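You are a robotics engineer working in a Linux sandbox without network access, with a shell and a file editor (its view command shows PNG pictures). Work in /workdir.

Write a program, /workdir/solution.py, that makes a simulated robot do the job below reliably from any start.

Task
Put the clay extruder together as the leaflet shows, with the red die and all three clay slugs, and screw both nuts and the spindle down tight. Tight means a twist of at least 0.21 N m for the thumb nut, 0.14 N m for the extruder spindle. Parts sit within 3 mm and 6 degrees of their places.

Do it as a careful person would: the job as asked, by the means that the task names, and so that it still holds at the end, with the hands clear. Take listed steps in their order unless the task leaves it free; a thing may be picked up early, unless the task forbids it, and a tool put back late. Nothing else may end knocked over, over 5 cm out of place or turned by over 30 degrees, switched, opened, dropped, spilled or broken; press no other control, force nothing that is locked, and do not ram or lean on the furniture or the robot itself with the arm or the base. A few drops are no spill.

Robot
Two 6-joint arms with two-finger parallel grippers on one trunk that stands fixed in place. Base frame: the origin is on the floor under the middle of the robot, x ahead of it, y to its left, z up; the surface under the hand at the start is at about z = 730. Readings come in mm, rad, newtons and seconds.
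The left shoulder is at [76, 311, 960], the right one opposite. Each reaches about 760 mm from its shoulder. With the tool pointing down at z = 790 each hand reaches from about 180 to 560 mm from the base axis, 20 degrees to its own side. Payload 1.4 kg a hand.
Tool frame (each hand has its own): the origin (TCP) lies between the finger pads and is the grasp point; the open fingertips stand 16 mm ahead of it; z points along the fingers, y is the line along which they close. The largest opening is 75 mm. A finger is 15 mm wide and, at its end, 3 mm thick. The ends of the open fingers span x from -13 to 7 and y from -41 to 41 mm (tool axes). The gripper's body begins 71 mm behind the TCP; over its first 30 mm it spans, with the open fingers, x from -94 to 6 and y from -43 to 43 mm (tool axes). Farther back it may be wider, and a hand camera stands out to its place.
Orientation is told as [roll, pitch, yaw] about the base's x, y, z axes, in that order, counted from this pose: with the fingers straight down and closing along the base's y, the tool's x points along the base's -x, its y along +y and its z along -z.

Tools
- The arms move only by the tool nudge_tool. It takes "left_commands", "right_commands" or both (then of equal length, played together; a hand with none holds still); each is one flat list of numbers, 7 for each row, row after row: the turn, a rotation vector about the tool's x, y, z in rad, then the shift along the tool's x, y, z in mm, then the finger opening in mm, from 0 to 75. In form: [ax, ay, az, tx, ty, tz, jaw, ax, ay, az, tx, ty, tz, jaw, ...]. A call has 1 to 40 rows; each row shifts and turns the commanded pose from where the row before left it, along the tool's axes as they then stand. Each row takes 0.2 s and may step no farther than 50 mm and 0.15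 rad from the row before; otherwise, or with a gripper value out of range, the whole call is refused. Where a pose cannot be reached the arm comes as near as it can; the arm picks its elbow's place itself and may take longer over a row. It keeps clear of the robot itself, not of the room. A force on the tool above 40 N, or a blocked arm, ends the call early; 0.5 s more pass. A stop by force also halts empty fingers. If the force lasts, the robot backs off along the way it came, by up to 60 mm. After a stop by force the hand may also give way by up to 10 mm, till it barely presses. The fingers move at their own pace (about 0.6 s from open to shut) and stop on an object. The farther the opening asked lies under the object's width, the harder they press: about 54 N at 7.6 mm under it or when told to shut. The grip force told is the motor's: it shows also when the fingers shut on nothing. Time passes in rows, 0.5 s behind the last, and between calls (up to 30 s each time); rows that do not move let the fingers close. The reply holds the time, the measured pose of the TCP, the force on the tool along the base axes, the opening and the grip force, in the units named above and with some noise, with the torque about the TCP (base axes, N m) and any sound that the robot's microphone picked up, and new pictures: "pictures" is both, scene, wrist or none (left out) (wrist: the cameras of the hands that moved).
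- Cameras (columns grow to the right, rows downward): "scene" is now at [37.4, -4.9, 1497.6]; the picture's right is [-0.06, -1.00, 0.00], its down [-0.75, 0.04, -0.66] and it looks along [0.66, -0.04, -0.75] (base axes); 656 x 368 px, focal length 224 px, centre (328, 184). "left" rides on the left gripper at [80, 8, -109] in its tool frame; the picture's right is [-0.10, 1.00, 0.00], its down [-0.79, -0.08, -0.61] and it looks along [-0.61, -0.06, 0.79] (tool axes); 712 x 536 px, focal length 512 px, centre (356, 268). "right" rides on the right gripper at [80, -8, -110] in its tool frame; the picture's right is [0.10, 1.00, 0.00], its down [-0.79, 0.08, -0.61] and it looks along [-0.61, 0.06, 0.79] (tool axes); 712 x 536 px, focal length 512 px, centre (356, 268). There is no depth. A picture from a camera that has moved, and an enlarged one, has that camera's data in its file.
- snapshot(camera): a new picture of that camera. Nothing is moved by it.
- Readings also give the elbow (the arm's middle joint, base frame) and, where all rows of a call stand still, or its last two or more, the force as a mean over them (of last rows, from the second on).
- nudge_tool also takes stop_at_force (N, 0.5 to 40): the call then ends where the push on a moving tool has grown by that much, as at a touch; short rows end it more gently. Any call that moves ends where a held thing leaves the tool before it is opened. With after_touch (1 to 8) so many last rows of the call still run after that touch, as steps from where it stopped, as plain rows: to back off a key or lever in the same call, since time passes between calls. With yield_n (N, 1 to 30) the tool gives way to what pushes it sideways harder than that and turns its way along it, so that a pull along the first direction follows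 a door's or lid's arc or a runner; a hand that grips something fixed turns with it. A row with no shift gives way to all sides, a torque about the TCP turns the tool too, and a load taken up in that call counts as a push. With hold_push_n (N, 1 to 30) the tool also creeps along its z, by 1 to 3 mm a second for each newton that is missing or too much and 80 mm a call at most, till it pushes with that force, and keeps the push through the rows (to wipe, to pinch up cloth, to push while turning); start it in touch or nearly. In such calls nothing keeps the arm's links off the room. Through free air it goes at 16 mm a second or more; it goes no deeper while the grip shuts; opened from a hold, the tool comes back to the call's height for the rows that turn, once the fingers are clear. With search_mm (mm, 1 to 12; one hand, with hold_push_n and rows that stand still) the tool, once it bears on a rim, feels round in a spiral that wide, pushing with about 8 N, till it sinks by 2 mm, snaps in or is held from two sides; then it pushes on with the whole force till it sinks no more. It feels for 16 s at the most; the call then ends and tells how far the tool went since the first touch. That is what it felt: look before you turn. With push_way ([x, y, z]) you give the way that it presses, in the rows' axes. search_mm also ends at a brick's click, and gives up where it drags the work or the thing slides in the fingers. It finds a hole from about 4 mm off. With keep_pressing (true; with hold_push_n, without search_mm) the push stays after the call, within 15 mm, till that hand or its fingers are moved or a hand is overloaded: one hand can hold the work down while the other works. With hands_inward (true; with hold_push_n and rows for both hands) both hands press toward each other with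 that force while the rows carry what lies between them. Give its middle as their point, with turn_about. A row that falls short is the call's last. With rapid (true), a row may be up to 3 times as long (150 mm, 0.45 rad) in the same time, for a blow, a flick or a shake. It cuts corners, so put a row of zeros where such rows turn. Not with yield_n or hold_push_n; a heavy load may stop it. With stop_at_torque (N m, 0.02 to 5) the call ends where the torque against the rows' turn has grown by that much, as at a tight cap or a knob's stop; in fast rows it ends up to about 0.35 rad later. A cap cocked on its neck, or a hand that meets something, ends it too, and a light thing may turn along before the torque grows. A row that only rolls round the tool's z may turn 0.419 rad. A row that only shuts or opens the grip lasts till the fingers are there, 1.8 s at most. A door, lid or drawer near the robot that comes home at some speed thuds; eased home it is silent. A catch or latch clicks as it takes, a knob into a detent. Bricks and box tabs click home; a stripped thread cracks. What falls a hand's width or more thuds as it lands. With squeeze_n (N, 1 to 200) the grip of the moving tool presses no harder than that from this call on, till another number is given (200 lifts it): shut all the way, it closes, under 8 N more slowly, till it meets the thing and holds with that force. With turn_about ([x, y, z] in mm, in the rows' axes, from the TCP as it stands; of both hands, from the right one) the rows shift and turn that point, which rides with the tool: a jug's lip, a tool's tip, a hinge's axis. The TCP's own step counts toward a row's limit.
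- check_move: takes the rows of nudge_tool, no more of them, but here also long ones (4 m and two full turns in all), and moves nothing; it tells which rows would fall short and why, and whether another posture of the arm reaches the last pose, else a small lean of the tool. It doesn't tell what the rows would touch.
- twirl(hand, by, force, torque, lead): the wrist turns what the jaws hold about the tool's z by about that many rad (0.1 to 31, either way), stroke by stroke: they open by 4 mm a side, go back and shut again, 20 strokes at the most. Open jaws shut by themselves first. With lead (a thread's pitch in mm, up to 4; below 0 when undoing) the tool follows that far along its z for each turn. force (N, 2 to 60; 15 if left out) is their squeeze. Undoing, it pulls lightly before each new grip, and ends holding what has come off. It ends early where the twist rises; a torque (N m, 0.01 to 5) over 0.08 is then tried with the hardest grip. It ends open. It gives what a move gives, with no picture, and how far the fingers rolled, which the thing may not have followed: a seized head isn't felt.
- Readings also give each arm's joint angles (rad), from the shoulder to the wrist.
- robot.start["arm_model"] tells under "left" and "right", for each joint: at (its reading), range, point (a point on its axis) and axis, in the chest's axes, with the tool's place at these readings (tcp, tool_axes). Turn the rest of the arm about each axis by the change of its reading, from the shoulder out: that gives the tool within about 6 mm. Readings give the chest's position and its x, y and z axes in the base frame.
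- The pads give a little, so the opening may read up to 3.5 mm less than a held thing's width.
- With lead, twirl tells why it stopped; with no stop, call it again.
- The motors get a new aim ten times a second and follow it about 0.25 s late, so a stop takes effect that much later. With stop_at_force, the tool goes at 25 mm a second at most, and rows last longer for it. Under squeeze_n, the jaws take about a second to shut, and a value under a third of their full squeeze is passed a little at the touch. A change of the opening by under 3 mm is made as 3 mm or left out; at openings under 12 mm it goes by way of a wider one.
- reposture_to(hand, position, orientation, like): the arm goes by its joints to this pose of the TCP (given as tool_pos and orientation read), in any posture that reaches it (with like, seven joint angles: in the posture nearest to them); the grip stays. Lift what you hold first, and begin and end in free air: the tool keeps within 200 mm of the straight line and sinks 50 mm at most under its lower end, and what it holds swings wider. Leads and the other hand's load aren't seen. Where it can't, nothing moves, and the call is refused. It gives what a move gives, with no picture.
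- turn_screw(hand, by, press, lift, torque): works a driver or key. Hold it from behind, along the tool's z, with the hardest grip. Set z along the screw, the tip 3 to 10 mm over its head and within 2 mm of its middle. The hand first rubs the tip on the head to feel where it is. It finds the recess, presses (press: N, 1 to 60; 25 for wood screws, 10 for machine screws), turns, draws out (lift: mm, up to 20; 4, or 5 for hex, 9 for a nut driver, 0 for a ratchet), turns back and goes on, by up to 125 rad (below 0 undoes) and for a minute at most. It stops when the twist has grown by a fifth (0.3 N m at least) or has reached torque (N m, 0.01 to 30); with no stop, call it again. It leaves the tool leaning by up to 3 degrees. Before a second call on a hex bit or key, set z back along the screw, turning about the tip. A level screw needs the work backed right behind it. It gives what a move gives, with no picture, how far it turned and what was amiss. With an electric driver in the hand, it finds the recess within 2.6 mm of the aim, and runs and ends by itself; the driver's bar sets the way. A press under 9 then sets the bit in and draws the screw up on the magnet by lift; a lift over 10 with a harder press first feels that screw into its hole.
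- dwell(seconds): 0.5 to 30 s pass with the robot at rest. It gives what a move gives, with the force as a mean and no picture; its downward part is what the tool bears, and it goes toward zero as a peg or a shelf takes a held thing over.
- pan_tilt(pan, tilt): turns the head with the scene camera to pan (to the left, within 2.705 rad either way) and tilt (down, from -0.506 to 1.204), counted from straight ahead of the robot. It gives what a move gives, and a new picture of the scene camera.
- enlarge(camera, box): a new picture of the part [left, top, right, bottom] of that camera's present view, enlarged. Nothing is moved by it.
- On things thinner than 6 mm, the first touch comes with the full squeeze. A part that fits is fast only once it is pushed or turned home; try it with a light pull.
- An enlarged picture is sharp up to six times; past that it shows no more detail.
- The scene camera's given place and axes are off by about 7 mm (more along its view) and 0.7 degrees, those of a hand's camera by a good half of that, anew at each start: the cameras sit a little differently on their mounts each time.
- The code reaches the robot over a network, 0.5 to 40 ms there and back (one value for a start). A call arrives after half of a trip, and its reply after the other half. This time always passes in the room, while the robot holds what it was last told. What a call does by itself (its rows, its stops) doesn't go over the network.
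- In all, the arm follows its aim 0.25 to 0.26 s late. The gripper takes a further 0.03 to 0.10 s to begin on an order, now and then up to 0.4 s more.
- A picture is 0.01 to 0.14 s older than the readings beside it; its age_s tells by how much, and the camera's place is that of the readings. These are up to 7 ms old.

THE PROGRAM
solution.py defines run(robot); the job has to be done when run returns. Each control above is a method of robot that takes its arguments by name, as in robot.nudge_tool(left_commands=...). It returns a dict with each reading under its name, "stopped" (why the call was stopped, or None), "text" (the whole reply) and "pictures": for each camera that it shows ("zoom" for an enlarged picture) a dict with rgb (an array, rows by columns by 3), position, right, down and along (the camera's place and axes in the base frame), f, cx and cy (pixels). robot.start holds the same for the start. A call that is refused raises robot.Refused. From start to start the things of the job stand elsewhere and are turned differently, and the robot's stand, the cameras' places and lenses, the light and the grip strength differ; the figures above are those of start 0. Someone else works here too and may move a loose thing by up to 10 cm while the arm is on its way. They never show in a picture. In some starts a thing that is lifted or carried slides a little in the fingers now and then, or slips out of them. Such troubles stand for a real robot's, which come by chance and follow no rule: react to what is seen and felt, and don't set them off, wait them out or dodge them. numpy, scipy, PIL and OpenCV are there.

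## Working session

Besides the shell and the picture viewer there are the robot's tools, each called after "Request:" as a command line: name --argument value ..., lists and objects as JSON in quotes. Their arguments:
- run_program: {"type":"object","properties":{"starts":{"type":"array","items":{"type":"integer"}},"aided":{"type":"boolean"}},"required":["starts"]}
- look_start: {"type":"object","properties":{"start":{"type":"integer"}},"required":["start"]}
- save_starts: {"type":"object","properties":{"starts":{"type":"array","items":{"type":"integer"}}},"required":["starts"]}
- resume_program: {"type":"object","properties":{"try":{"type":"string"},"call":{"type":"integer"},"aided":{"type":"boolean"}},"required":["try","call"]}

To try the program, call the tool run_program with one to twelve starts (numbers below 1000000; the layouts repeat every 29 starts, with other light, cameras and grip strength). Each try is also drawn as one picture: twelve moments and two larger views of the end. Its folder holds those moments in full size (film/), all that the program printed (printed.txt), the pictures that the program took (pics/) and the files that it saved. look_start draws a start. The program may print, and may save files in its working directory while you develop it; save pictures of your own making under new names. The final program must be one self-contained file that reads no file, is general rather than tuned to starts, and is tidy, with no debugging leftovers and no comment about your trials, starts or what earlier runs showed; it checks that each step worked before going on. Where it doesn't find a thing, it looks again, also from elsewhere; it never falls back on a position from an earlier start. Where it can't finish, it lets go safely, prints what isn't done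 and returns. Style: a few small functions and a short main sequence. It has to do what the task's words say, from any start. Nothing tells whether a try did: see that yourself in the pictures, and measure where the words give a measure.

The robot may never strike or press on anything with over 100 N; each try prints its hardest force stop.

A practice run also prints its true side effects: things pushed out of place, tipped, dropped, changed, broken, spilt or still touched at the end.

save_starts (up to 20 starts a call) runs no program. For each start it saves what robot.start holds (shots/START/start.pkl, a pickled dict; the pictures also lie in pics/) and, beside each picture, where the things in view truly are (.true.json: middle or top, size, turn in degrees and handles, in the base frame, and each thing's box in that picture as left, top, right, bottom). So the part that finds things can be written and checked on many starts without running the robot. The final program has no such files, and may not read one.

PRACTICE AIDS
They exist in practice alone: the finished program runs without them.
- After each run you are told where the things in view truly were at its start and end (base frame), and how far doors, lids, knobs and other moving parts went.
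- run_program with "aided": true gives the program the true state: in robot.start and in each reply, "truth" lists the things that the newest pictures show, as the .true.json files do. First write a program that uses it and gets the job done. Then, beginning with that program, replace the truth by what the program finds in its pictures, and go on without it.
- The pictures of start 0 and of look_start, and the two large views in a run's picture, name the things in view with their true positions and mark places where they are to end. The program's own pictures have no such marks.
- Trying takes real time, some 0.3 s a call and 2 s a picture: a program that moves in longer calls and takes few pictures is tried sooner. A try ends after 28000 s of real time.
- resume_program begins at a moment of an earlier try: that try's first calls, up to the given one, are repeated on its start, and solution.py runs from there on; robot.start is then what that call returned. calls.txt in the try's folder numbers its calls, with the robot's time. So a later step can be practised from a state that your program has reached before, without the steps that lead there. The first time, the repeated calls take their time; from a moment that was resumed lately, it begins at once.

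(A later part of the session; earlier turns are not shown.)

```bash
cd /workdir; wc -l src/*.py; ps aux | grep -v grep | grep -E "mon|python" | head; cat src/geom.py src/kin.py
```

```text
  264 src/arm.py
  113 src/calib.py
  280 src/geom.py
  332 src/job.py
   51 src/kin.py
   71 src/main.py
  126 src/plan.py
   99 src/screw.py
  317 src/survey.py
  198 src/vision.py
 1851 total
root      4198  0.4  0.0      0     0 ?        I    08:15   1:11 [kdamond.0]
import collections
import functools
import itertools

import cv2
import numpy as np
from scipy.spatial import ConvexHull
from scipy.spatial.transform import Rotation

X, Y, Z = np.eye(3)
DEG = np.pi / 180


class Trouble(Exception):
    """A step did not work."""


# ---------------------------------------------------------------- poses (4 x 4 matrices; mm, rad)

def norm(v):
    return np.linalg.norm(v, axis=-1)


def unit(v):
    return v / np.maximum(norm(v), 1e-9)[..., None]


def rot(vector):
    return Rotation.from_rotvec(np.reshape(vector, (-1, 3))).as_matrix().reshape(np.shape(vector) + (3,))


def rotvec(matrix):
    return Rotation.from_matrix(np.reshape(matrix, (-1, 3, 3))).as_rotvec().reshape(np.shape(matrix)[:-1])


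def pose(place=(0, 0, 0), axes=np.eye(3)):
    """One pose, or a stack of them from stacks of places and axes."""
    T = np.zeros(np.broadcast_shapes(np.shape(place)[:-1], np.shape(axes)[:-2]) + (4, 4))
    T[..., :3, :3], T[..., :3, 3], T[..., 3, 3] = axes, place, 1
    return T


def inv(T):
    return np.linalg.inv(T)


def apply(T, points):
    if T.ndim == 2:
        return np.asarray(points) @ T[:3, :3].T + T[:3, 3]
    return points @ T[..., :3, :3].swapaxes(-1, -2) + T[..., None, :3, 3]


def shifted(T, by):
    return pose(by) @ T


def motion(step, pivot=np.zeros(3)):
    """The motion that turns by step[3:] about the pivot and shifts by step[:3]."""
    R = rot(step[..., 3:])
    return pose(pivot + step[..., :3] - R @ pivot, R)


def gap(A, B):
    """The shift and the turn that take pose A to pose B."""
    return np.concatenate([B[..., :3, 3] - A[..., :3, 3], rotvec(B[..., :3, :3] @ A[..., :3, :3].swapaxes(-1, -2))], -1)


def between(A, B, share):
    return motion(np.multiply.outer(share, gap(A, B)), A[:3, 3]) @ A


def swing(a, b):
    """The shortest turn that takes direction a to direction b."""
    return rot(unit(np.cross(a, b)) * np.arccos(np.clip(unit(a) @ unit(b), -1, 1)))


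def turn(axis, angle, place=(0, 0, 0)):
    return pose(place, rot(np.multiply.outer(angle, axis)))


def tilt(T):
    return np.arccos(np.clip(T[2, 2], -1, 1))


def heading(v):
    return np.arctan2(v[..., 1], v[..., 0])


# ---------------------------------------------------------------- shapes

class Solid:
    """An upright box (size is a pair) or cylinder (size is its diameter), with bevels, bores or six flutes."""

    def __init__(self, size, low, high, x=0.0, bevel=(0, 0), bore=0.0, mouth=0.0, bores_at=(0.0,), flutes=0.0):
        self.half, self.low, self.high, self.x, self.flutes = np.array(size) / 2, low, high, x, flutes
        self.bevel, self.bore, self.mouth, self.bores_at = bevel, bore / 2, mouth, bores_at if bore else ()

    def distance(self, p):
        x, y = p[..., 0] - self.x, p[..., 1]
        side = np.maximum(abs(x) - self.half[0], abs(y) - self.half[1]) if self.half.ndim else np.hypot(x, y) - self.half
        if self.flutes:
            side = side + self.flutes * np.sin(3 * np.arctan2(y, x)) ** 2
        below, above = self.low - p[..., 2], p[..., 2] - self.high
        d = np.maximum(np.maximum(side, below), above)
        d = np.maximum(d, (side + np.maximum(below + self.bevel[0], above + self.bevel[1])) * 0.7071)
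        for at in self.bores_at:
            inside = self.bore - np.hypot(x - at, y)
            d = np.maximum(d, np.maximum(inside, (inside + self.mouth + above) * 0.7071))
        return d

    def ring(self, half, at, inset, z):
        if np.ndim(half):
            corners = (half - inset) * [[1, 1], [-1, 1], [-1, -1], [1, -1]]
        else:
            a = np.linspace(0, 2 * np.pi, 48 if half > 9 else 24, endpoint=False)[:, None]
            corners = (half - inset - self.flutes * np.sin(3 * a) ** 2) * np.c_[np.cos(a), np.sin(a)]
        return np.insert(corners + [self.x + at, 0], 2, z, axis=1)

    def edges(self):
        """For each edge: its two ends and the normals of the two faces that meet there."""
        under, over = self.bevel
        walls = [(self.half, 0, 1, [(under, self.low), (0, self.low + under), (0, self.high - over), (over, self.high)])]
        walls += [(self.bore, at, -1, [(-self.mouth, self.high), (0, self.high - self.mouth), (0, self.low)]) for at in self.bores_at]
        rows = []
        for half, at, way, profile in walls:
            rings = np.array([self.ring(half, at, inset, z) for inset, z in dict.fromkeys(profile)])
            after = np.roll(rings, -1, axis=1)
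            faces = unit(np.cross(after[:-1] - rings[:-1], rings[1:] - rings[:-1]))
            lid = np.broadcast_to(way * Z, rings[:1].shape)
            rows.append(np.stack([rings, after, np.r_[-lid, faces], np.r_[faces, lid]], 2))
            if way > 0:
                rows.append(np.stack([rings[:-1], rings[1:], np.roll(faces, 1, axis=1), faces], 2))
        return np.concatenate([r.reshape(-1, 4, 3) for r in rows])


class Hull:
    """The convex solid round some corner points."""

    def __init__(self, corners):
        self.hull = ConvexHull(corners)
        self.planes = np.unique(self.hull.equations.round(5), axis=0)

    def distance(self, p):
        return (p @ self.planes[:, :3].T + self.planes[:, 3]).max(-1)

    def edges(self):
        h = self.hull
        return np.array([[*h.points[np.delete(h.simplices[i], k)], h.equations[i, :3], h.equations[j, :3]]
                         for i, around in enumerate(h.neighbors) for k, j in enumerate(around)
                         if i < j and h.equations[i, :3] @ h.equations[j, :3] < 0.9999])


class Shape:
    """Solids joined into one body, with sample points along its edges."""

    def __init__(self, *solids, spacing=3.0, shaded=0.0):
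        """Edges lower than shaded drown in the shadow of a body that stands on something."""
        self.solids, self.shaded = solids, shaded
        edges = np.concatenate([s.edges() for s in solids])
        length = norm(edges[:, 1] - edges[:, 0])
        count = np.maximum(np.round(length / spacing).astype(int), 1)
        along = np.concatenate([(np.arange(n) + 0.5) / n for n in count])[:, None]
        a, b, face1, face2 = np.repeat(edges, count, axis=0).transpose(1, 0, 2)
        points = a + along * (b - a)
        bare = np.minimum(self.distance(points + 0.4 * face1 - 0.1 * face2),
                          self.distance(points + 0.4 * face2 - 0.1 * face1)) > 0
        self.points, self.tangents, self.face1, self.face2, self.lengths = (
            v[bare] for v in (points, unit(b - a), face1, face2, np.repeat(length / count, count)))
        self.bend = np.arccos(np.clip((self.face1 * self.face2).sum(1), -1, 1))
        self.middle = (points.min(0) + points.max(0)) / 2
        self.radius = norm(points - self.middle).max()
        self.spacing = spacing

    def balls(self):
        """Centres and radii of balls that fill the body out to its edges."""
        step = 2 * self.spacing
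        rim = self.points[np.unique(np.round(self.points / step), axis=0, return_index=True)[1]]
        grid = np.stack(np.meshgrid(*map(np.arange, self.points.min(0), self.points.max(0), [step / 2] * 3)), -1).reshape(-1, 3)
        depth = -self.distance(grid)
        inner, free = [], depth > 0
        while free.any():
            inner.append(np.argmax(depth * free))
            free &= norm(grid - grid[inner[-1]]) > max(0.8 * depth[inner[-1]], step)
        return np.r_[rim, grid[inner]], np.r_[np.zeros(len(rim)), depth[inner]]

    def distance(self, p):
        return np.min([s.distance(p) for s in self.solids], axis=0)

    def hides(self, points, eye, depth=0.15):
        """Which points lie behind this body, less a skin of that depth, as seen from the eye (all in its own axes)."""
        ray = unit(eye - points)
        nearest = ((self.middle - points) * ray).sum(1)
        miss = norm(points + nearest[:, None] * ray - self.middle)
        radius = self.radius - depth
        t, end = np.maximum(nearest - radius, 0), np.minimum(nearest + radius, norm(eye - points) - 20)
        hidden = np.zeros(len(points), bool)
        live = np.flatnonzero((miss < radius) & (t < end))
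        while len(live):
            d = self.distance(points[live] + t[live, None] * ray[live])
            hidden[live] = d < -depth
            t[live] += np.maximum(d, 1.0)
            live = live[~hidden[live] & (t[live] < end[live])]
        return hidden


class Thing:
    """A shape at a pose."""

    def __init__(self, kind, T, shape=None, resting=True):
        self.kind, self.pose, self.shape, self.resting = kind, T, shape or SHAPES[kind], resting

    def at(self, T):
        return Thing(self.kind, T, self.shape, self.resting)

    def in_the_air(self):
        return Thing(self.kind, self.pose, self.shape, False)

    @property
    def middle(self):
        return apply(self.pose, self.shape.middle)

    @property
    def points(self):
        return apply(self.pose, self.shape.points)

    def distance(self, points):
        return self.shape.distance(apply(inv(self.pose), points))

    def hides(self, points, eye, depth=0.15):
        back = inv(self.pose)
        return self.shape.hides(apply(back, points), apply(back, eye), depth)


# ---------------------------------------------------------------- the parts and the robot's hand

TABLE_Z = 730.0
PLATE = 12.0  # the thickness of the board and of the stand's foot
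POST_X = 56.0


def stand_half(side):
    x = side * POST_X
    return [Solid((27, 31), 12, 55.7, x), Solid((16, 25.8), 45.7, 55.7, side * 38), Solid(15, 55.7, 160, x),
            Solid(7.8, 160, 182, x), Solid(6.7, 182, 184, x, bevel=(0, 0.7))]


SHAPES = {
    "board": Shape(Solid((660, 220), 0, PLATE), spacing=8, shaded=1),
    "table": Shape(Solid((900, 1600), -30, 0), spacing=200),
    "clutter": Shape(Solid((700, 1200), 0, 200), spacing=200),
    "wall": Shape(Solid((2000, 200), 0, 1500), spacing=1000),
    "leaflet": Shape(Hull([(x, y, z) for x, z in ((0, 0), (186, 265), (193, 0)) for y in (-211, 211)]),
                     Hull([(0.7 * z + x, y, z) for x in (-1, 1) for y in (-155, -51) for z in (9, 63)]), spacing=12),
    "holder": Shape(Solid(44, 0, 34, bore=13.5, mouth=1.5), shaded=1),
    "stand": Shape(Solid((155.6, 103.4), 0, PLATE), Solid(70, 45, 53, bore=33.8), Solid(70, 53, 57, bore=47, mouth=1),
                   *stand_half(-1), *stand_half(1), shaded=3),
    "die": Shape(Solid(46, 0, 14, bevel=(1.2, 1.2)), shaded=2),
    "barrel": Shape(Solid(55, 0, 10, bore=47), Solid(55, 10, 84, bore=40, mouth=1.9), shaded=2),
    "slug": Shape(Solid(38, 0, 22, bevel=(1.1, 1.1)), shaded=2),
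    "piston": Shape(Solid(39, 0, 10, bevel=(1, 1)), Solid(22, 10, 23, bevel=(0, 1)), shaded=1.5),
    "yoke": Shape(Solid((144, 29.8), 0.2, 13.9, bore=9.3, bores_at=(-POST_X, POST_X)),
                  Solid(26, 13.9, 20, bore=13.2, mouth=1.2), shaded=1),
    "nut": Shape(Solid(19.6, 0, 4.7), Solid(29.7, 4.7, 19, bevel=(0.9, 1.8)), shaded=4),
    "spindle": Shape(Solid(9.9, 0, 15, bevel=(1, 0)), Solid(11.9, 15, 85.5), Solid(45.7, 85.5, 101, bevel=(0.7, 3), flutes=2.75)),
}
SHAPES["green die"] = SHAPES["yellow die"] = SHAPES["die"]

FINGER_SECTIONS = [(15.5, -6.5, 3), (-12.6, -28.5, 7.4), (-36, -52, 17), (-45, -68, 21), (-51, -88, 24), (-60, -88, 24)]  # z, far x, thickness


def finger(side):
    return Shape(*(Hull([(x, side * y, z) for z, far, thick in pair for x in (far, 7.2) for y in (0, thick)])
                   for pair in zip(FINGER_SECTIONS, FINGER_SECTIONS[1:])), spacing=5)


FINGERS = {side: finger(side) for side in (-1, 1)}
PALM = Shape(Solid((101, 86), -88, -62, -43.5), Solid((24, 30), -108, -88, -82), Solid(60, -170, -88, -44), spacing=6)
CAMERA = Shape(Hull(apply(turn(Y, -38 * DEG, (86, 0, -117)), list(itertools.product((-10, 10), (-19, 19), (-10, 10))))),
               Solid((90, 26), -122, -112, 30), spacing=4)
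from geom import *


# ---------------------------------------------------------------- the arm's kinematics

DOWN = np.diag([-1.0, 1.0, -1.0])
JOINT_LOW = np.array([-2.583, -1.536, 0.30, -1.536, 0.035, -2.059])
JOINT_HIGH = np.array([3.019, 2.059, 3.054, 1.536, 3.107, 2.059])
WRIST_TO_TOOL = pose((-44, 0, -166.3), DOWN)
UPPER_ARM = Shape(Solid((76, 76), -70, 305), spacing=10)
FOREARM = Shape(Hull([(x, y, z + rise) for x, rise in ((-40, 0), (60, 55), (280, 60)) for y in (-40, 40) for z in (-38, 38)]), spacing=10)
WRIST = Shape(Solid((70, 70), -110, 30), Solid((60, 64), -106, -42, 55), spacing=8)
TRUNK = Thing("robot", np.eye(4), Shape(Solid((330, 840), 600, 1000), spacing=100))


def shoulder(side):
    return np.array([60.0, 300.0 * side, 960.0])


def links(side, q):
    """The poses of upper arm, forearm, wrist and tool at these joint angles."""
    q = np.moveaxis(q, -1, 0)
    upper = turn(Z, q[0], shoulder(side)) @ turn(Y, q[1], (20, 0, 0))
    fore = upper @ turn(Y, q[2] - np.pi / 2, (0, 0, 264))
    wrist = fore @ turn(Y, q[3] - np.pi / 2, (245, 0, 60))
    return upper, fore, wrist, wrist @ turn(X, np.pi / 2 - q[4], (0, 0, -74)) @ turn(Z, -q[5]) @ WRIST_TO_TOOL


def joints_for(side, tool):
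    """The joint angles for a tool pose; out of reach, the elbow's angle falls below its limit."""
    hand = tool @ inv(WRIST_TO_TOOL)
    x, y, z = np.moveaxis(hand[..., :3, 3] - shoulder(side), -1, 0)
    swivel = np.arctan2(y, x)
    M = turn(Z, -swivel) @ hand
    pitch = np.arctan2(M[..., 0, 2], M[..., 2, 2])
    out, up = np.hypot(x, y) - 20 + 74 * np.sin(pitch), z + 74 * np.cos(pitch)
    span, upper, fore = np.hypot(out, up), 264, np.hypot(245, 60)
    lift = np.arctan2(out, up) - np.arccos(np.clip((upper ** 2 + span ** 2 - fore ** 2) / (2 * upper * span), -1, 1))
    elbow = np.arctan2(60, 245) + np.arccos(np.clip((span ** 2 - upper ** 2 - fore ** 2) / (2 * upper * fore), -1, 1))
    return np.stack([swivel, lift, elbow, pitch + np.pi - lift - elbow, np.arccos(np.clip(-M[..., 1, 2], -1, 1)),
                     -np.arctan2(M[..., 1, 0], M[..., 1, 1])], -1)


def joint_room(q):
    """How far the joints are from their limits (rad); the elbow needs more, as the arm goes weak when stretched."""
    return np.minimum((q - JOINT_LOW) * [1, 1, 0.4, 1, 1, 1], JOINT_HIGH - q).min(-1)


def hand_parts(tool, opening):
    """The shapes of a hand, with their poses."""
    return [(FINGERS[side], tool @ pose((0, side * opening / 2, 0))) for side in (-1, 1)] + [(PALM, tool), (CAMERA, tool)]
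```

```bash
cd /workdir; cat src/vision.py
```

```text
from geom import *


# ---------------------------------------------------------------- fitting shapes to pictures

OPPONENTS = np.array([[1 / 3, 1.6, -1], [1 / 3, 0, 2], [1 / 3, -1.6, -1]], np.float32)  # RGB to light, red-blue, green-purple
Fit = collections.namedtuple("Fit", "move score firmness")


class Sight:
    """A camera with the lens of a picture, at a pose. The robot's parts block its view, with a berth in mm."""

    def __init__(self, picture, T, blockers, berth=0.1):
        self.f, self.centre = picture["f"], np.array([picture["cx"], picture["cy"]]) - 0.5
        self.size, self.pose, self.blockers, self.berth = np.array(picture["rgb"].shape[1::-1]), T, blockers, berth

    @property
    def eye(self):
        return self.pose[:3, 3]

    def project(self, points):
        q = apply(inv(self.pose), points)
        return self.f * q[..., :2] / np.maximum(q[..., 2:], 1) + self.centre

    def frames(self, points, border=3):
        pixels = self.project(points)
        return ((pixels >= border) & (pixels < self.size - border)).all(-1)

    def shows(self, points, things=(), depth=0.15):
        """Which points are in the picture, and neither behind the things nor behind the robot."""
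        seen = self.frames(points)
        for thing, skin in [(t, depth) for t in things] + [(t, -self.berth) for t in self.blockers]:
            seen[seen] = ~thing.hides(points[seen], self.eye, skin)
        return seen

    def box(self, points, margin):
        """The part of the picture that holds the points, with a margin in mm."""
        pixels, margin = self.project(points), margin * self.f / norm(points.mean(0) - self.eye)
        low = np.clip(pixels.min(0) - margin, 0, self.size - 40)
        return [int(v) for v in (*low, *np.clip(pixels.max(0) + margin, low + 40, self.size))]

    def move(self, by):
        self.pose, self.blockers = by @ self.pose, [t.at(by @ t.pose) for t in self.blockers]


class View(Sight):
    """A picture, with the head or arm that took it and how that stood."""

    def __init__(self, picture, owner, stance, blockers):
        super().__init__(picture, owner.camera_at(stance, owner.errors), blockers, owner.BERTH)
        self.owner, self.stance, self.edge_maps = owner, stance, {}
        self.smooth = cv2.GaussianBlur(picture["rgb"].astype(np.float32) + 14, (0, 0), 0.8)
        self.colours = np.log(self.smooth) @ OPPONENTS

    def edges_at(self, pixels, blur):
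        """The edge strength (0 to 1) at these pixels, as vectors at twice the angle of the edges' normals."""
        step = 1 + (blur >= 4)
        if blur not in self.edge_maps:
            field, power = 0, 0.001
            for channel in range(3):
                image = cv2.GaussianBlur(self.colours[..., channel], (0, 0), 0.5 * blur)[::step, ::step]
                slope = (cv2.Sobel(image, -1, 1, 0) + 1j * cv2.Sobel(image, -1, 0, 1)) * (0.09 * blur / step)
                field += slope ** 2
                power += abs(slope) ** 2
            self.edge_maps[blur] = cv2.GaussianBlur((field / power)[..., None].view(np.float32), (0, 0), 0.6 * blur / step)
        return lookup(self.edge_maps[blur], pixels / step)


def told_pose(picture):
    return pose(picture["position"], rot(rotvec(np.c_[picture["right"], picture["down"], picture["along"]])))


def exposed_like(image, sample):
    """The image, made as bright as a smaller picture of the same things."""
    return image * np.median((sample + 1.0) / (cv2.resize(image, sample.shape[1::-1], interpolation=cv2.INTER_AREA) + 1.0)).astype(np.float32)


def lookup(image, pixels, border=cv2.BORDER_CONSTANT):
    return cv2.remap(image, pixels.astype(np.float32), None, cv2.INTER_LINEAR, borderMode=border)


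def outline(thing, eye, bevels=0.0):
    """The edges of a thing that face the eye: points, directions and weights. Blunt creases get the weight bevels."""
    shape, T = thing.shape, thing.pose
    sight = apply(inv(T), eye) - shape.points
    front1, front2 = (sight * shape.face1).sum(1) > 0, (sight * shape.face2).sum(1) > 0
    weights = shape.lengths * np.where(front1 != front2, 1.0, front1 * np.select([shape.bend > 70 * DEG, shape.bend > 40 * DEG], [0.4, bevels]))
    if thing.resting:
        weights = weights * np.where(shape.points[:, 2] < shape.shaded, 0.1, 1.0)
    i = np.flatnonzero(weights)
    return apply(T, shape.points[i]), shape.tangents[i] @ T[:3, :3].T, weights[i]


def visible_edges(view, things, others, bevels=0.0):
    points, tangents, weights = (np.concatenate(v) for v in zip(*(outline(t, view.eye, bevels) for t in things)))
    seen = view.shows(points, [*things, *others])
    return points[seen], tangents[seen], weights[seen]


def edge_normals(view, points, tangents):
    along = unit(view.project(points + 0.5 * tangents) - view.project(points))
    return np.stack([-along[..., 1], along[..., 0]], -1)


def edge_support(view, pixels, normals, blur):
    """For stacks of edge points: how strong an edge of the right direction the picture has at each."""
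    doubled = np.stack([normals[..., 0] ** 2 - normals[..., 1] ** 2, 2 * normals[..., 0] * normals[..., 1]], -1)
    return (view.edges_at(pixels, blur) * doubled).sum(-1)


def nearest_edges(view, points, normals, reach):
    """How far along its normal each point's best edge lies (pixels), and how clear that edge is (0 to 1)."""
    steps = np.arange(-reach - 1, reach + 1.01, 0.5)
    across = view.project(points)[:, None] + steps[:, None] * normals[:, None]
    along = normals[:, None, ::-1] * [1.5, -1.5]
    profile = sum(lookup(view.smooth, across + k * along, cv2.BORDER_REPLICATE) for k in (-1, 0, 1)) / 3
    rise = profile[:, 2:] - profile[:, :-2]
    contrast, slope = norm(rise / profile[:, 1:-1] @ OPPONENTS), norm(rise @ OPPONENTS)
    before, here, after = slope[:, :-2], slope[:, 1:-1], slope[:, 2:]
    merit = ((here >= before) & (here >= after)) * np.sqrt(contrast[:, 1:-1]) * np.exp(-(steps[2:-2] / reach) ** 2)
    best = np.arange(len(points)), merit.argmax(1)
    fine = 0.25 * (before - after)[best] / np.minimum((before - 2 * here + after)[best], -1e-6)
    return steps[2:-2][best[1]] + np.clip(fine, -0.25, 0.25), np.minimum(contrast[:, 1:-1][best] / 0.05, 1) * (merit[best] > 0)


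def rough_guesses(edges, spread, pivot, count=3):
    """A random search for the motions (in units of the spread) that best lay the edges on the pictures."""
    rng, samples, sways = np.random.default_rng(0), [], []
    for view, (points, tangents, weights) in edges:
        i = rng.choice(len(points), 160, p=weights / weights.sum())
        normals = edge_normals(view, points[i], tangents[i])
        samples.append((view, points[i], normals, np.sqrt(weights.sum())))
        sways.append(edge_slopes(view, points[i], normals, pivot) @ spread)
    sways = np.concatenate(sways)
    stiffness = sways.T @ sways / len(sways)
    guesses = rng.normal(size=(4000, 6)) * 1.2
    for blur in [b for b in (10, 6, 6, 4, 4, 2.5, 2.5) if b < 3 + np.sqrt(np.trace(stiffness))]:
        moves = motion(guesses @ spread.T, pivot)
        merit = sum(share * edge_support(view, view.project(apply(moves, points)), normals, blur).mean(1)
                    for view, points, normals, share in samples) / sum(s[3] for s in samples)
        ranked = guesses[np.argsort(0.004 * (guesses ** 2).sum(1) - merit)[:400]]
        best = []
        while len(ranked) and len(best) < 25:
            best.append(ranked[0])
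            ranked = ranked[(((ranked - ranked[0]) @ stiffness) * (ranked - ranked[0])).sum(1) > (0.4 * blur) ** 2]
        scatter = np.linalg.cholesky(np.linalg.inv(stiffness / (0.3 * blur) ** 2 + 4 * np.eye(6)))
        guesses = np.r_[best, np.repeat(best, 40, axis=0) + rng.normal(size=(40 * len(best), 6)) @ scatter.T]
    return best[:count]


def edge_slopes(view, points, normals, pivot):
    """Pixels that each edge point moves along its normal, for each mm and rad of a motion."""
    q = apply(inv(view.pose), points)
    slope = np.c_[normals, -(normals * q[:, :2]).sum(1) / q[:, 2]] * view.f / q[:, 2:] @ view.pose[:3, :3].T
    return np.c_[slope, np.cross(points - pivot, slope)]


def polish(edges, spread, pivot, guess, reaches):
    """Robust least squares on the edges near a guess: the better guess, the share of edges that fit, their firmness."""
    for reach in reaches:
        move, rows = motion(spread @ guess, pivot), []
        for view, (points, tangents, weights) in edges:
            points = apply(move, points)
            normals = edge_normals(view, points, tangents @ move[:3, :3].T)
            noise = np.hypot(0.45, 0.2 * view.f / norm(points - view.eye))
            offsets, clear = nearest_edges(view, points, normals, np.ceil(reach * noise.mean()))
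            rows.append((edge_slopes(view, points, normals, pivot) / noise[:, None], offsets / noise, clear, weights))
        plain, offsets, clear, weights = (np.concatenate(v) for v in zip(*rows))
        slopes, step = plain @ spread, np.zeros(6)
        for _ in range(4):
            trust = weights / 10 * clear / (1 + ((offsets - slopes @ step) / (0.4 * reach)) ** 2) ** 2
            step = np.linalg.solve(slopes.T @ (slopes * trust[:, None]) + np.eye(6), slopes.T @ (trust * offsets) - guess)
        guess = guess + step
    score = np.average(clear * np.exp(-0.25 * (offsets - slopes @ step) ** 2), weights=weights)
    return guess, score, plain.T @ (plain * trust[:, None])


def fit(views, things, spread, others=(), pivot=None, edges_of=visible_edges, guessing=True):
    """Finds the motion that lays the things' edges on the pictures. The spread's six columns are likely motions."""
    pivot = things[0].middle if pivot is None else pivot

    def edges_at(guess):
        move = motion(spread @ guess, pivot)
        found = [(v, edges_of(v, [t.at(move @ t.pose) for t in things], others)) for v in views]
        return [(v, (apply(inv(move), p), d @ move[:3, :3], w)) for v, (p, d, w) in found if w.sum() > 15]

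    edges = edges_at(np.zeros(6))
    if not edges:
        return Fit(np.eye(4), 0.0, np.zeros((6, 6)))
    tries = [polish(edges, spread, pivot, guess, (6, 4)) for guess in [np.zeros(6)] + (rough_guesses(edges, spread, pivot) if guessing else [])]
    guess = max(tries, key=lambda t: t[1] - 0.004 * t[0] @ t[0])[0]
    guess, score, firmness = polish(edges_at(guess) or edges, spread, pivot, guess, (5, 4, 3, 3))
    return Fit(motion(spread @ guess, pivot), score, firmness)


def spread_of(shift, turn, axes=np.eye(3)):
    """A spread from mm along and degrees about the given axes."""
    return np.kron(np.eye(2), axes) * np.r_[np.broadcast_to(shift, 3), np.broadcast_to(turn, 3) * DEG]
```

```bash
cd /workdir; cat src/arm.py src/calib.py
```

```text
from kin import *
from vision import *


# ---------------------------------------------------------------- the robot and what it knows of the room

OPEN = 75.0
TRAVEL = np.array([450.0, 450, 350, 220, 220, 130])  # about how far the hand moves for a rad of each joint


class World:
    """The robot's newest readings and the things around it."""

    def __init__(self, robot):
        self.robot, self.readings = robot, robot.start
        self.things, self.mirages = [Thing("table", pose((600, 0, TABLE_Z)))], []
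        self.rng = np.random.default_rng(0)
        self.head, self.arms = Head(self), [Arm(self, "left", 1), Arm(self, "right", -1)]

    def call(self, control, **arguments):
        reply = getattr(self.robot, control)(**arguments)
        if "left_tool_pos" in reply:
            self.readings = reply
        return reply

    def one(self, kind):
        return next(t for t in self.things if t.kind == kind)

    def all_but(self, *things):
        return [t for t in self.things if t not in things]

    def robot_parts(self, without=None):
        return [part for arm in self.arms if arm is not without for part in arm.parts(arm.q)]

    def picture(self, camera, box):
        if box:
            return self.call("enlarge", camera=camera, box=box)["pictures"]["zoom"]
        return self.call("snapshot", camera=camera)["pictures"][camera]


def clearance(parts, things, count, enough=60.0):
    """The least gap between the parts (shapes, each with a stack of count poses) and the things."""
    gaps = np.full(count, enough)
    for shape, poses in parts:
        middles = apply(poses, shape.middle[None])[:, 0]
        for thing in things:
            near = np.flatnonzero(thing.distance(middles) - shape.radius < np.where(gaps < -5, -np.inf, gaps))
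            if len(near):
                centres, radii = shape.balls
                distance = thing.shape.distance(apply(inv(thing.pose) @ poses[near], centres))
                gaps[near] = np.minimum(gaps[near], (distance - radii).min(1))
    return gaps


class Head:
    """The scene camera."""
    ERRORS = np.r_[7, 7, 9, np.full(3, 0.7 * DEG)]
    BERTH = 20.0

    def __init__(self, world):
        self.world, self.errors, self.lens = world, np.zeros(6), world.readings["pictures"]["scene"]

    def camera_at(self, told, errors):
        return told @ motion(errors * self.ERRORS)

    def sight(self):
        return Sight(self.lens, self.camera_at(told_pose(self.lens), self.errors), self.world.robot_parts(), self.BERTH)

    def view(self, points=None, margin=10):
        """A picture of everything, or a close one of some points."""
        picture = self.world.picture("scene", points is not None and self.sight().box(points, margin))
        return View(picture, self, told_pose(picture), self.world.robot_parts())

    def mosaic(self, points):
        """One sharp picture of a wide area, pieced together from enlargements."""
        self.lens = self.world.picture("scene", None)
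        sight = self.sight()
        tile, (low, high) = sight.size // 4, np.reshape(sight.box(points, 0), (2, 2))
        counts = -((low - high) // tile)
        corner = np.clip((low + high - counts * tile) // 2, 0, sight.size - counts * tile)
        boxes = [corner + tile * [[i, j], [i + 1, j + 1]] for j in range(counts[1]) for i in range(counts[0])]
        pictures = [self.world.picture("scene", box.ravel().tolist()) for box in boxes]
        tiles = [exposed_like(p["rgb"], self.lens["rgb"][top:bottom, left:right]) for p, ((left, top), (right, bottom)) in zip(pictures, boxes)]
        picture = dict(pictures[0], rgb=np.vstack([np.hstack(row) for row in np.split(np.array(tiles), counts[1])]))
        return View(picture, self, told_pose(picture), self.world.robot_parts())


class Arm:
    """One arm. Its poses are true ones: the errors of its base, joints and hand are allowed for."""
    ERRORS = np.r_[4, 4, 4, np.array([0.7, 1, 0.7, 1, 1, 1, 2, 2, 3]) * DEG, 2, 2, 2, np.full(3, DEG)]
    BERTH = 0.1

    def __init__(self, world, name, side):
        self.world, self.name, self.side, self.errors, self.load = world, name, side, np.zeros(18), None
        self.lens, self.jaw, self.aim = world.readings["pictures"][name], min(self.opening, OPEN), self.told
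        self.mount = inv(self.told) @ told_pose(self.lens)

    @property
    def other(self):
        return next(arm for arm in self.world.arms if arm is not self)

    @property
    def held(self):
        return self.load.at(self.tool @ self.load.pose)

    def reading(self, what):
        return np.array(self.world.readings[f"{self.name}_{what}"], float)

    @property
    def opening(self):
        return float(self.reading("opening"))

    @property
    def told(self):
        return pose(self.reading("tool_pos"), Rotation.from_euler("xyz", self.reading("orientation")).as_matrix() @ DOWN)

    @property
    def q(self):
        return joints_for(self.side, self.told)

    @property
    def tool(self):
        return self.links_at(self.q)[3]

    @property
    def aimed(self):
        return self.links_at(joints_for(self.side, self.aim))[3]

    def corrections(self, errors=None):
        e = (self.errors if errors is None else errors) * self.ERRORS
        return motion(e[..., :6], shoulder(self.side)), e[..., 6:12], motion(e[..., 12:])

    def links_at(self, q, errors=None):
        base, offsets, tip = self.corrections(errors)
        upper, fore, wrist, tool = links(self.side, q + offsets)
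        return base @ upper, base @ fore, base @ wrist, base @ tool @ tip

    def joints(self, tool):
        base, offsets, tip = self.corrections()
        return joints_for(self.side, inv(base) @ tool @ inv(tip)) - offsets

    def camera_at(self, q, errors=None):
        return self.links_at(q, errors)[3] @ self.mount

    def parts(self, q):
        *limbs, tool = self.links_at(q)
        return [Thing("robot", T, shape) for shape, T in [*zip((UPPER_ARM, FOREARM, WRIST), limbs), *hand_parts(tool, self.opening)]]

    def sight(self, q):
        return Sight(self.lens, self.camera_at(q), self.parts(q) + self.world.robot_parts(without=self))

    def view(self, points=None, margin=10):
        """A picture of everything, or a close one of some points."""
        picture = self.world.picture(self.name, points is not None and self.sight(self.q).box(points, margin))
        return View(picture, self, self.q, self.world.robot_parts())

    def clearance(self, q, opening=None, load=None, ignore=(), enough=60.0):
        """For a stack of joint angles: the least gap to the things and to the rest of the robot."""
        upper, fore, wrist, tool = self.links_at(q)
        hand = hand_parts(tool, self.opening if opening is None else opening) + ([(load.shape, tool @ load.pose)] if load else [])
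        things = [TRUNK] + self.world.all_but(*ignore)
        if self.other not in ignore:
            things += self.other.parts(self.other.q) + ([self.other.held] if self.other.load else [])
        own = [(shape, inv(upper) @ T) for shape, T in hand]
        return np.minimum(clearance(hand + [(WRIST, wrist), (FOREARM, fore)], things, len(q), enough),
                          clearance(own, [Thing("robot", np.eye(4), UPPER_ARM)], len(q), enough))

    def play(self, rows, **options):
        """Plays rows of shifts and turns. Tells why they were cut short, if they were."""
        commands = np.insert(rows, 6, self.jaw, axis=1).ravel().tolist()
        reply = self.world.call("nudge_tool", **{f"{self.name}_commands": commands}, **options)
        if self.load and self.opening < 12:
            kind, self.load, self.aim = self.load.kind, None, self.told
            raise Trouble(f"the {kind} slipped out of the fingers")
        return reply["stopped"] or "out of reach" in reply["text"] and "out of reach"

    def drive(self, path, touching=False, **stops):
        """Plays one row for each of these joint angles. Tells whether none of the stops came first.

        A free hand counts from where it stands, which takes up the sag of the joints; one that touches
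        something counts from its last aim, so that its push doesn't pile up."""
        aims = np.r_[[self.aim if touching else self.told], links(self.side, np.asarray(path))[3]]
        while norm(gap(*aims[:2])[3:]) > 0.149:
            aims = np.insert(aims, 1, between(*aims[:2], 0.5), axis=0)
        steps = inv(aims[:-1]) @ aims[1:]
        rows = np.c_[rotvec(steps[:, :3, :3]), steps[:, :3, 3]]
        for first in range(0, len(rows), 40):
            if why := self.play(rows[first:first + 40], **stops):
                self.aim = self.told
                if not stops:
                    raise Trouble(f"the {self.name} arm was stopped: {why}")
                return False
        self.aim = aims[-1]
        return True

    def glide(self, target, pace=12.0, touching=False):
        """Goes straight to the target, by pace mm a row."""
        start = self.aimed if touching else self.tool
        step = gap(start, target)
        count = int(max(norm(step[:3]), 200 * norm(step[3:])) / pace) + 1
        path = self.joints(between(start, target, np.arange(1, count + 1) / count))
        if joint_room(path).min() < -0.02:
            raise Trouble("the hand can't get there")
        self.drive(path, touching)

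    def settle(self, target, within=1.0):
        """Takes up what the soft joints have left of a move."""
        for _ in range(3):
            miss = gap(self.tool, target)
            if max(norm(miss[:3]), 70 * norm(miss[3:])) < within:
                break
            self.glide(target)

    def set_jaw(self, opening, **options):
        self.jaw = float(np.clip(opening, 0, OPEN))
        self.play(np.zeros((1, 6)), **options)

    def route(self, goal, margin):
        """Corners of a way to these joint angles that keeps the margin, as far as its ends allow."""
        ends = np.array([self.q, goal])
        end_gaps = self.clearance(ends, load=self.load) - 1

        def advance(a, b):
            """How far the straight way from a to b is free, and whether it is so all along."""
            q = np.linspace(a, b, int(norm((b - a) * TRAVEL) / 12) + 2)
            wanted = np.minimum((end_gaps + 0.1 * norm((q[:, None] - ends) * TRAVEL)).min(1), margin - 1)
            blocked = np.flatnonzero(self.clearance(q[1:], load=self.load, enough=margin) < wanted[1:])
            return (q[max(blocked[0] - 2, 0)], False) if len(blocked) else (b, True)

        def grow(tree, toward):
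            branch = min(tree, key=lambda branch: norm((branch[-1] - toward) * TRAVEL))
            reached, whole = advance(branch[-1], toward)
            tree.append(branch + [reached])
            return whole

        rng, count, trees = self.world.rng, 500, ([[ends[0]]], [[ends[1]]])
        bases = self.links_at(np.linspace(*ends, 5)[rng.choice([0, 0, 1, 2, 3, 4, 4], count)])[3]
        moves = rng.normal([-40, 0, 90], [60, 50, 60], (count, 3)) * rng.uniform(0.2, 1.5, (count, 1))
        vias = self.joints(pose(moves) @ bases @ pose(axes=rot(rng.normal(size=(count, 3)) * 0.2)))
        for turn_, via in enumerate([goal, *vias[joint_room(vias) > 0.05]]):
            grow(trees[turn_ % 2], via)
            if grow(trees[1 - turn_ % 2], trees[turn_ % 2][-1][-1]):
                corners, rest = [ends[0]], trees[0][-1][1:-1] + trees[1][-1][::-1]
                while rest:
                    far = next((i for i in range(len(rest) - 1, 0, -1) if advance(corners[-1], rest[i])[1]), 0)
                    corners, rest = corners + [rest[far]], rest[far + 1:]
                return corners
        raise Trouble("there is no free way for the arm")

    def travel(self, goal, margin=20.0):
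        """Goes round the things to these joint angles."""
        corners, path = self.route(goal, margin), []
        for a, b in zip(corners, corners[1:]):
            tools = links(self.side, np.linspace(a, b, 11))[3]
            steps = gap(tools[:-1], tools[1:])
            count = int(10 * max(norm(steps[:, :3]).max() / 30, norm(steps[:, 3:]).max() / 0.12)) + 1
            path += [*np.linspace(a, b, count + 1)[1:], b]
        self.drive(path)

    def park(self):
        """Goes up and aside, out of the way of the head's view and of the other arm."""
        place = (270, 425 * self.side, 1000)
        if norm(self.tool[:3, 3] - place) > 20:
            self.travel(self.joints(turn(Z, 30 * DEG * self.side, place) @ pose(axes=DOWN)))
from arm import *


# ---------------------------------------------------------------- learning the errors of arms and cameras

FINGER_OUTLINE = np.array([[7.34, 23.08, -50.59], [7.11, 7.39, -12.63], [6.65, 2.74, 15.46], [5.77, 0.16, 15.19],
                           [-6.65, -0.26, 12.93], [-40.87, 1.49, -27.26]])
PLAY = spread_of(0.7, 0.15)  # what no model of the errors tells


def fit_mount(arm, views):
    """Finds where the camera sits on the hand, from the outline of the wide open fingers in its pictures."""
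    corners = np.array([(FINGER_OUTLINE + [0, OPEN / 2, 0]) * [1, side, 1] for side in (-1, 1)])
    sides = np.diff(corners, axis=1)[:, :, None].repeat(10, axis=2)
    points = (corners[:, :-1, None] + sides * np.linspace(0.12, 0.88, 10)[:, None]).reshape(-1, 3)
    sides = sides.reshape(-1, 3)
    for view in views:
        view.pose = arm.mount
    found = fit(views, [Thing("robot", np.eye(4), PALM)], spread_of([3, 2, 5], 0.5, arm.mount[:3, :3]), pivot=arm.mount[:3, 3],
                edges_of=lambda view, hand, _: (apply(hand[0].pose, points), unit(sides), norm(sides) / 5))
    if found.score < 0.4:
        raise Trouble(f"the {arm.name} camera doesn't see its fingers")
    arm.mount = inv(found.move) @ arm.mount


class Calibration:
    """One least-squares problem for the errors of head and arms and for the poses of the stand and the board."""

    def __init__(self, world):
        self.world, self.sightings = world, []
        self.anchors = {thing: (thing.at(thing.pose), spread_of([8, 8, slack], [slack / 2, slack / 2, 2]))
                        for thing, slack in ((world.one("stand"), 1.0), (world.one("board"), 0.1))}
        sizes = {owner: len(owner.errors) for owner in (world.head, *world.arms)} | dict.fromkeys(self.anchors, 6)
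        self.slots = {key: slice(end - size, end) for (key, size), end in zip(sizes.items(), np.cumsum(list(sizes.values())))}
        self.x = np.concatenate([np.zeros(6) if key in self.anchors else key.errors for key in sizes])
        self.doubt = np.eye(len(self.x))

    def anchor_pose(self, thing, x):
        first, spread = self.anchors[thing]
        return motion(x[..., self.slots[thing]] @ spread.T, first.middle) @ first.pose

    def seen_as(self, owner, stance, thing, x):
        """The middle of an anchor in a camera's axes, for (a stack of) values of the unknowns."""
        return inv(owner.camera_at(stance, x[..., self.slots[owner]])) @ self.anchor_pose(thing, x) @ pose(thing.shape.middle)

    def likely_motions(self, owner, stance, thing):
        """How far off an anchor may appear in a picture."""
        camera = owner.camera_at(stance, owner.errors)
        moves = gap(thing.pose @ pose(thing.shape.middle), camera @ self.seen_as(owner, stance, thing, self.x + self.doubt))
        return np.linalg.cholesky(moves.T @ moves + 2 * PLAY ** 2)

    def add(self, view):
        """Learns from a picture. Tells whether it showed the stand."""
        for thing in self.anchors:
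            view.pose = view.owner.camera_at(view.stance, view.owner.errors)
            found = fit([view], [thing], self.likely_motions(view.owner, view.stance, thing), self.world.all_but(thing))
            log('  cal', thing.kind, round(found.score, 2), gap(pose(thing.middle), found.move @ pose(thing.middle)) / [1, 1, 1, DEG, DEG, DEG])
            if found.score < 0.45:
                return thing.kind != "stand"
            firmness = found.firmness @ inv(np.eye(6) + PLAY ** 2 @ found.firmness) + 1e-6 * np.eye(6)
            measured = found.move @ thing.pose @ pose(thing.shape.middle)
            self.sightings.append((view.owner, view.stance, thing, view.pose, measured, np.linalg.cholesky(firmness)))
            self.solve()
        return True

    def misses(self, x):
        return np.stack([gap(measured, camera @ self.seen_as(owner, stance, thing, x)) @ weight
                         for owner, stance, thing, camera, measured, weight in self.sightings], -2)

    def solve(self):
        count = len(self.x)
        for round_ in range(4):
            misses = self.misses(self.x + 1e-4 * np.eye(count + 1, count, -1))
            misses *= (1 + (round_ > 0) * norm(misses[0]) ** 2 / 20)[:, None] ** -0.5
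            slopes = (misses[1:] - misses[0]).reshape(count, -1) * 1e4
            covariance = inv(slopes @ slopes.T + np.eye(count))
            self.x = self.x - covariance @ (slopes @ misses[0].ravel() + self.x)
        self.doubt = np.linalg.cholesky(covariance).T
        for key, slot in self.slots.items():
            if key in self.anchors:
                key.pose = self.anchor_pose(key, self.x)
            else:
                key.errors = self.x[slot]


def viewpoints(arm, target, near, far, margin, count=1500, steepest=-0.1):
    """Joint angles, drawn at random, at which the hand is clear of things and its camera has the target in view."""
    rng = arm.world.rng
    toward = heading(target - shoulder(arm.side))
    axes = (turn(Z, toward + rng.normal(0, 0.8, count)) @ turn(Y, -rng.uniform(steepest, steepest + 1.5, count))
            @ turn(X, rng.normal(0, 0.15, count)) @ pose(axes=DOWN))
    sight = unit(np.c_[rng.uniform(-0.15, 0.15, count), rng.uniform(-0.25, 0.05, count), np.ones(count)])
    in_tool = apply(arm.mount, sight * rng.uniform(near, far, (count, 1)))
    q = arm.joints(pose(target) @ axes @ pose(-in_tool))
    q = q[joint_room(q) > 0.12]
    return q[arm.clearance(q, OPEN, enough=margin) >= margin]


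def calibrate(calibration, arm, pictures=7):
    """Takes pictures of the stand from the postures that the arm is least sure of."""
    stand = arm.world.one("stand")
    choices, views, good = list(viewpoints(arm, stand.middle, 270, 430, 45, 400))[:80], [], 0
    while choices and len(views) < 2 * pictures and good < pictures:
        worth = [np.log(np.diag(calibration.likely_motions(arm, q, stand))).sum() - norm((q - arm.q) * TRAVEL) / 250 for q in choices]
        arm.travel(choices.pop(np.argmax(worth)), margin=40)
        views.append(arm.view())
        if len(views) == 2:
            fit_mount(arm, views)
            good += calibration.add(views[0])
        if len(views) >= 2:
            good += calibration.add(views[-1])
    if good < pictures - 2:
        raise Trouble(f"the {arm.name} camera doesn't find the stand")
```

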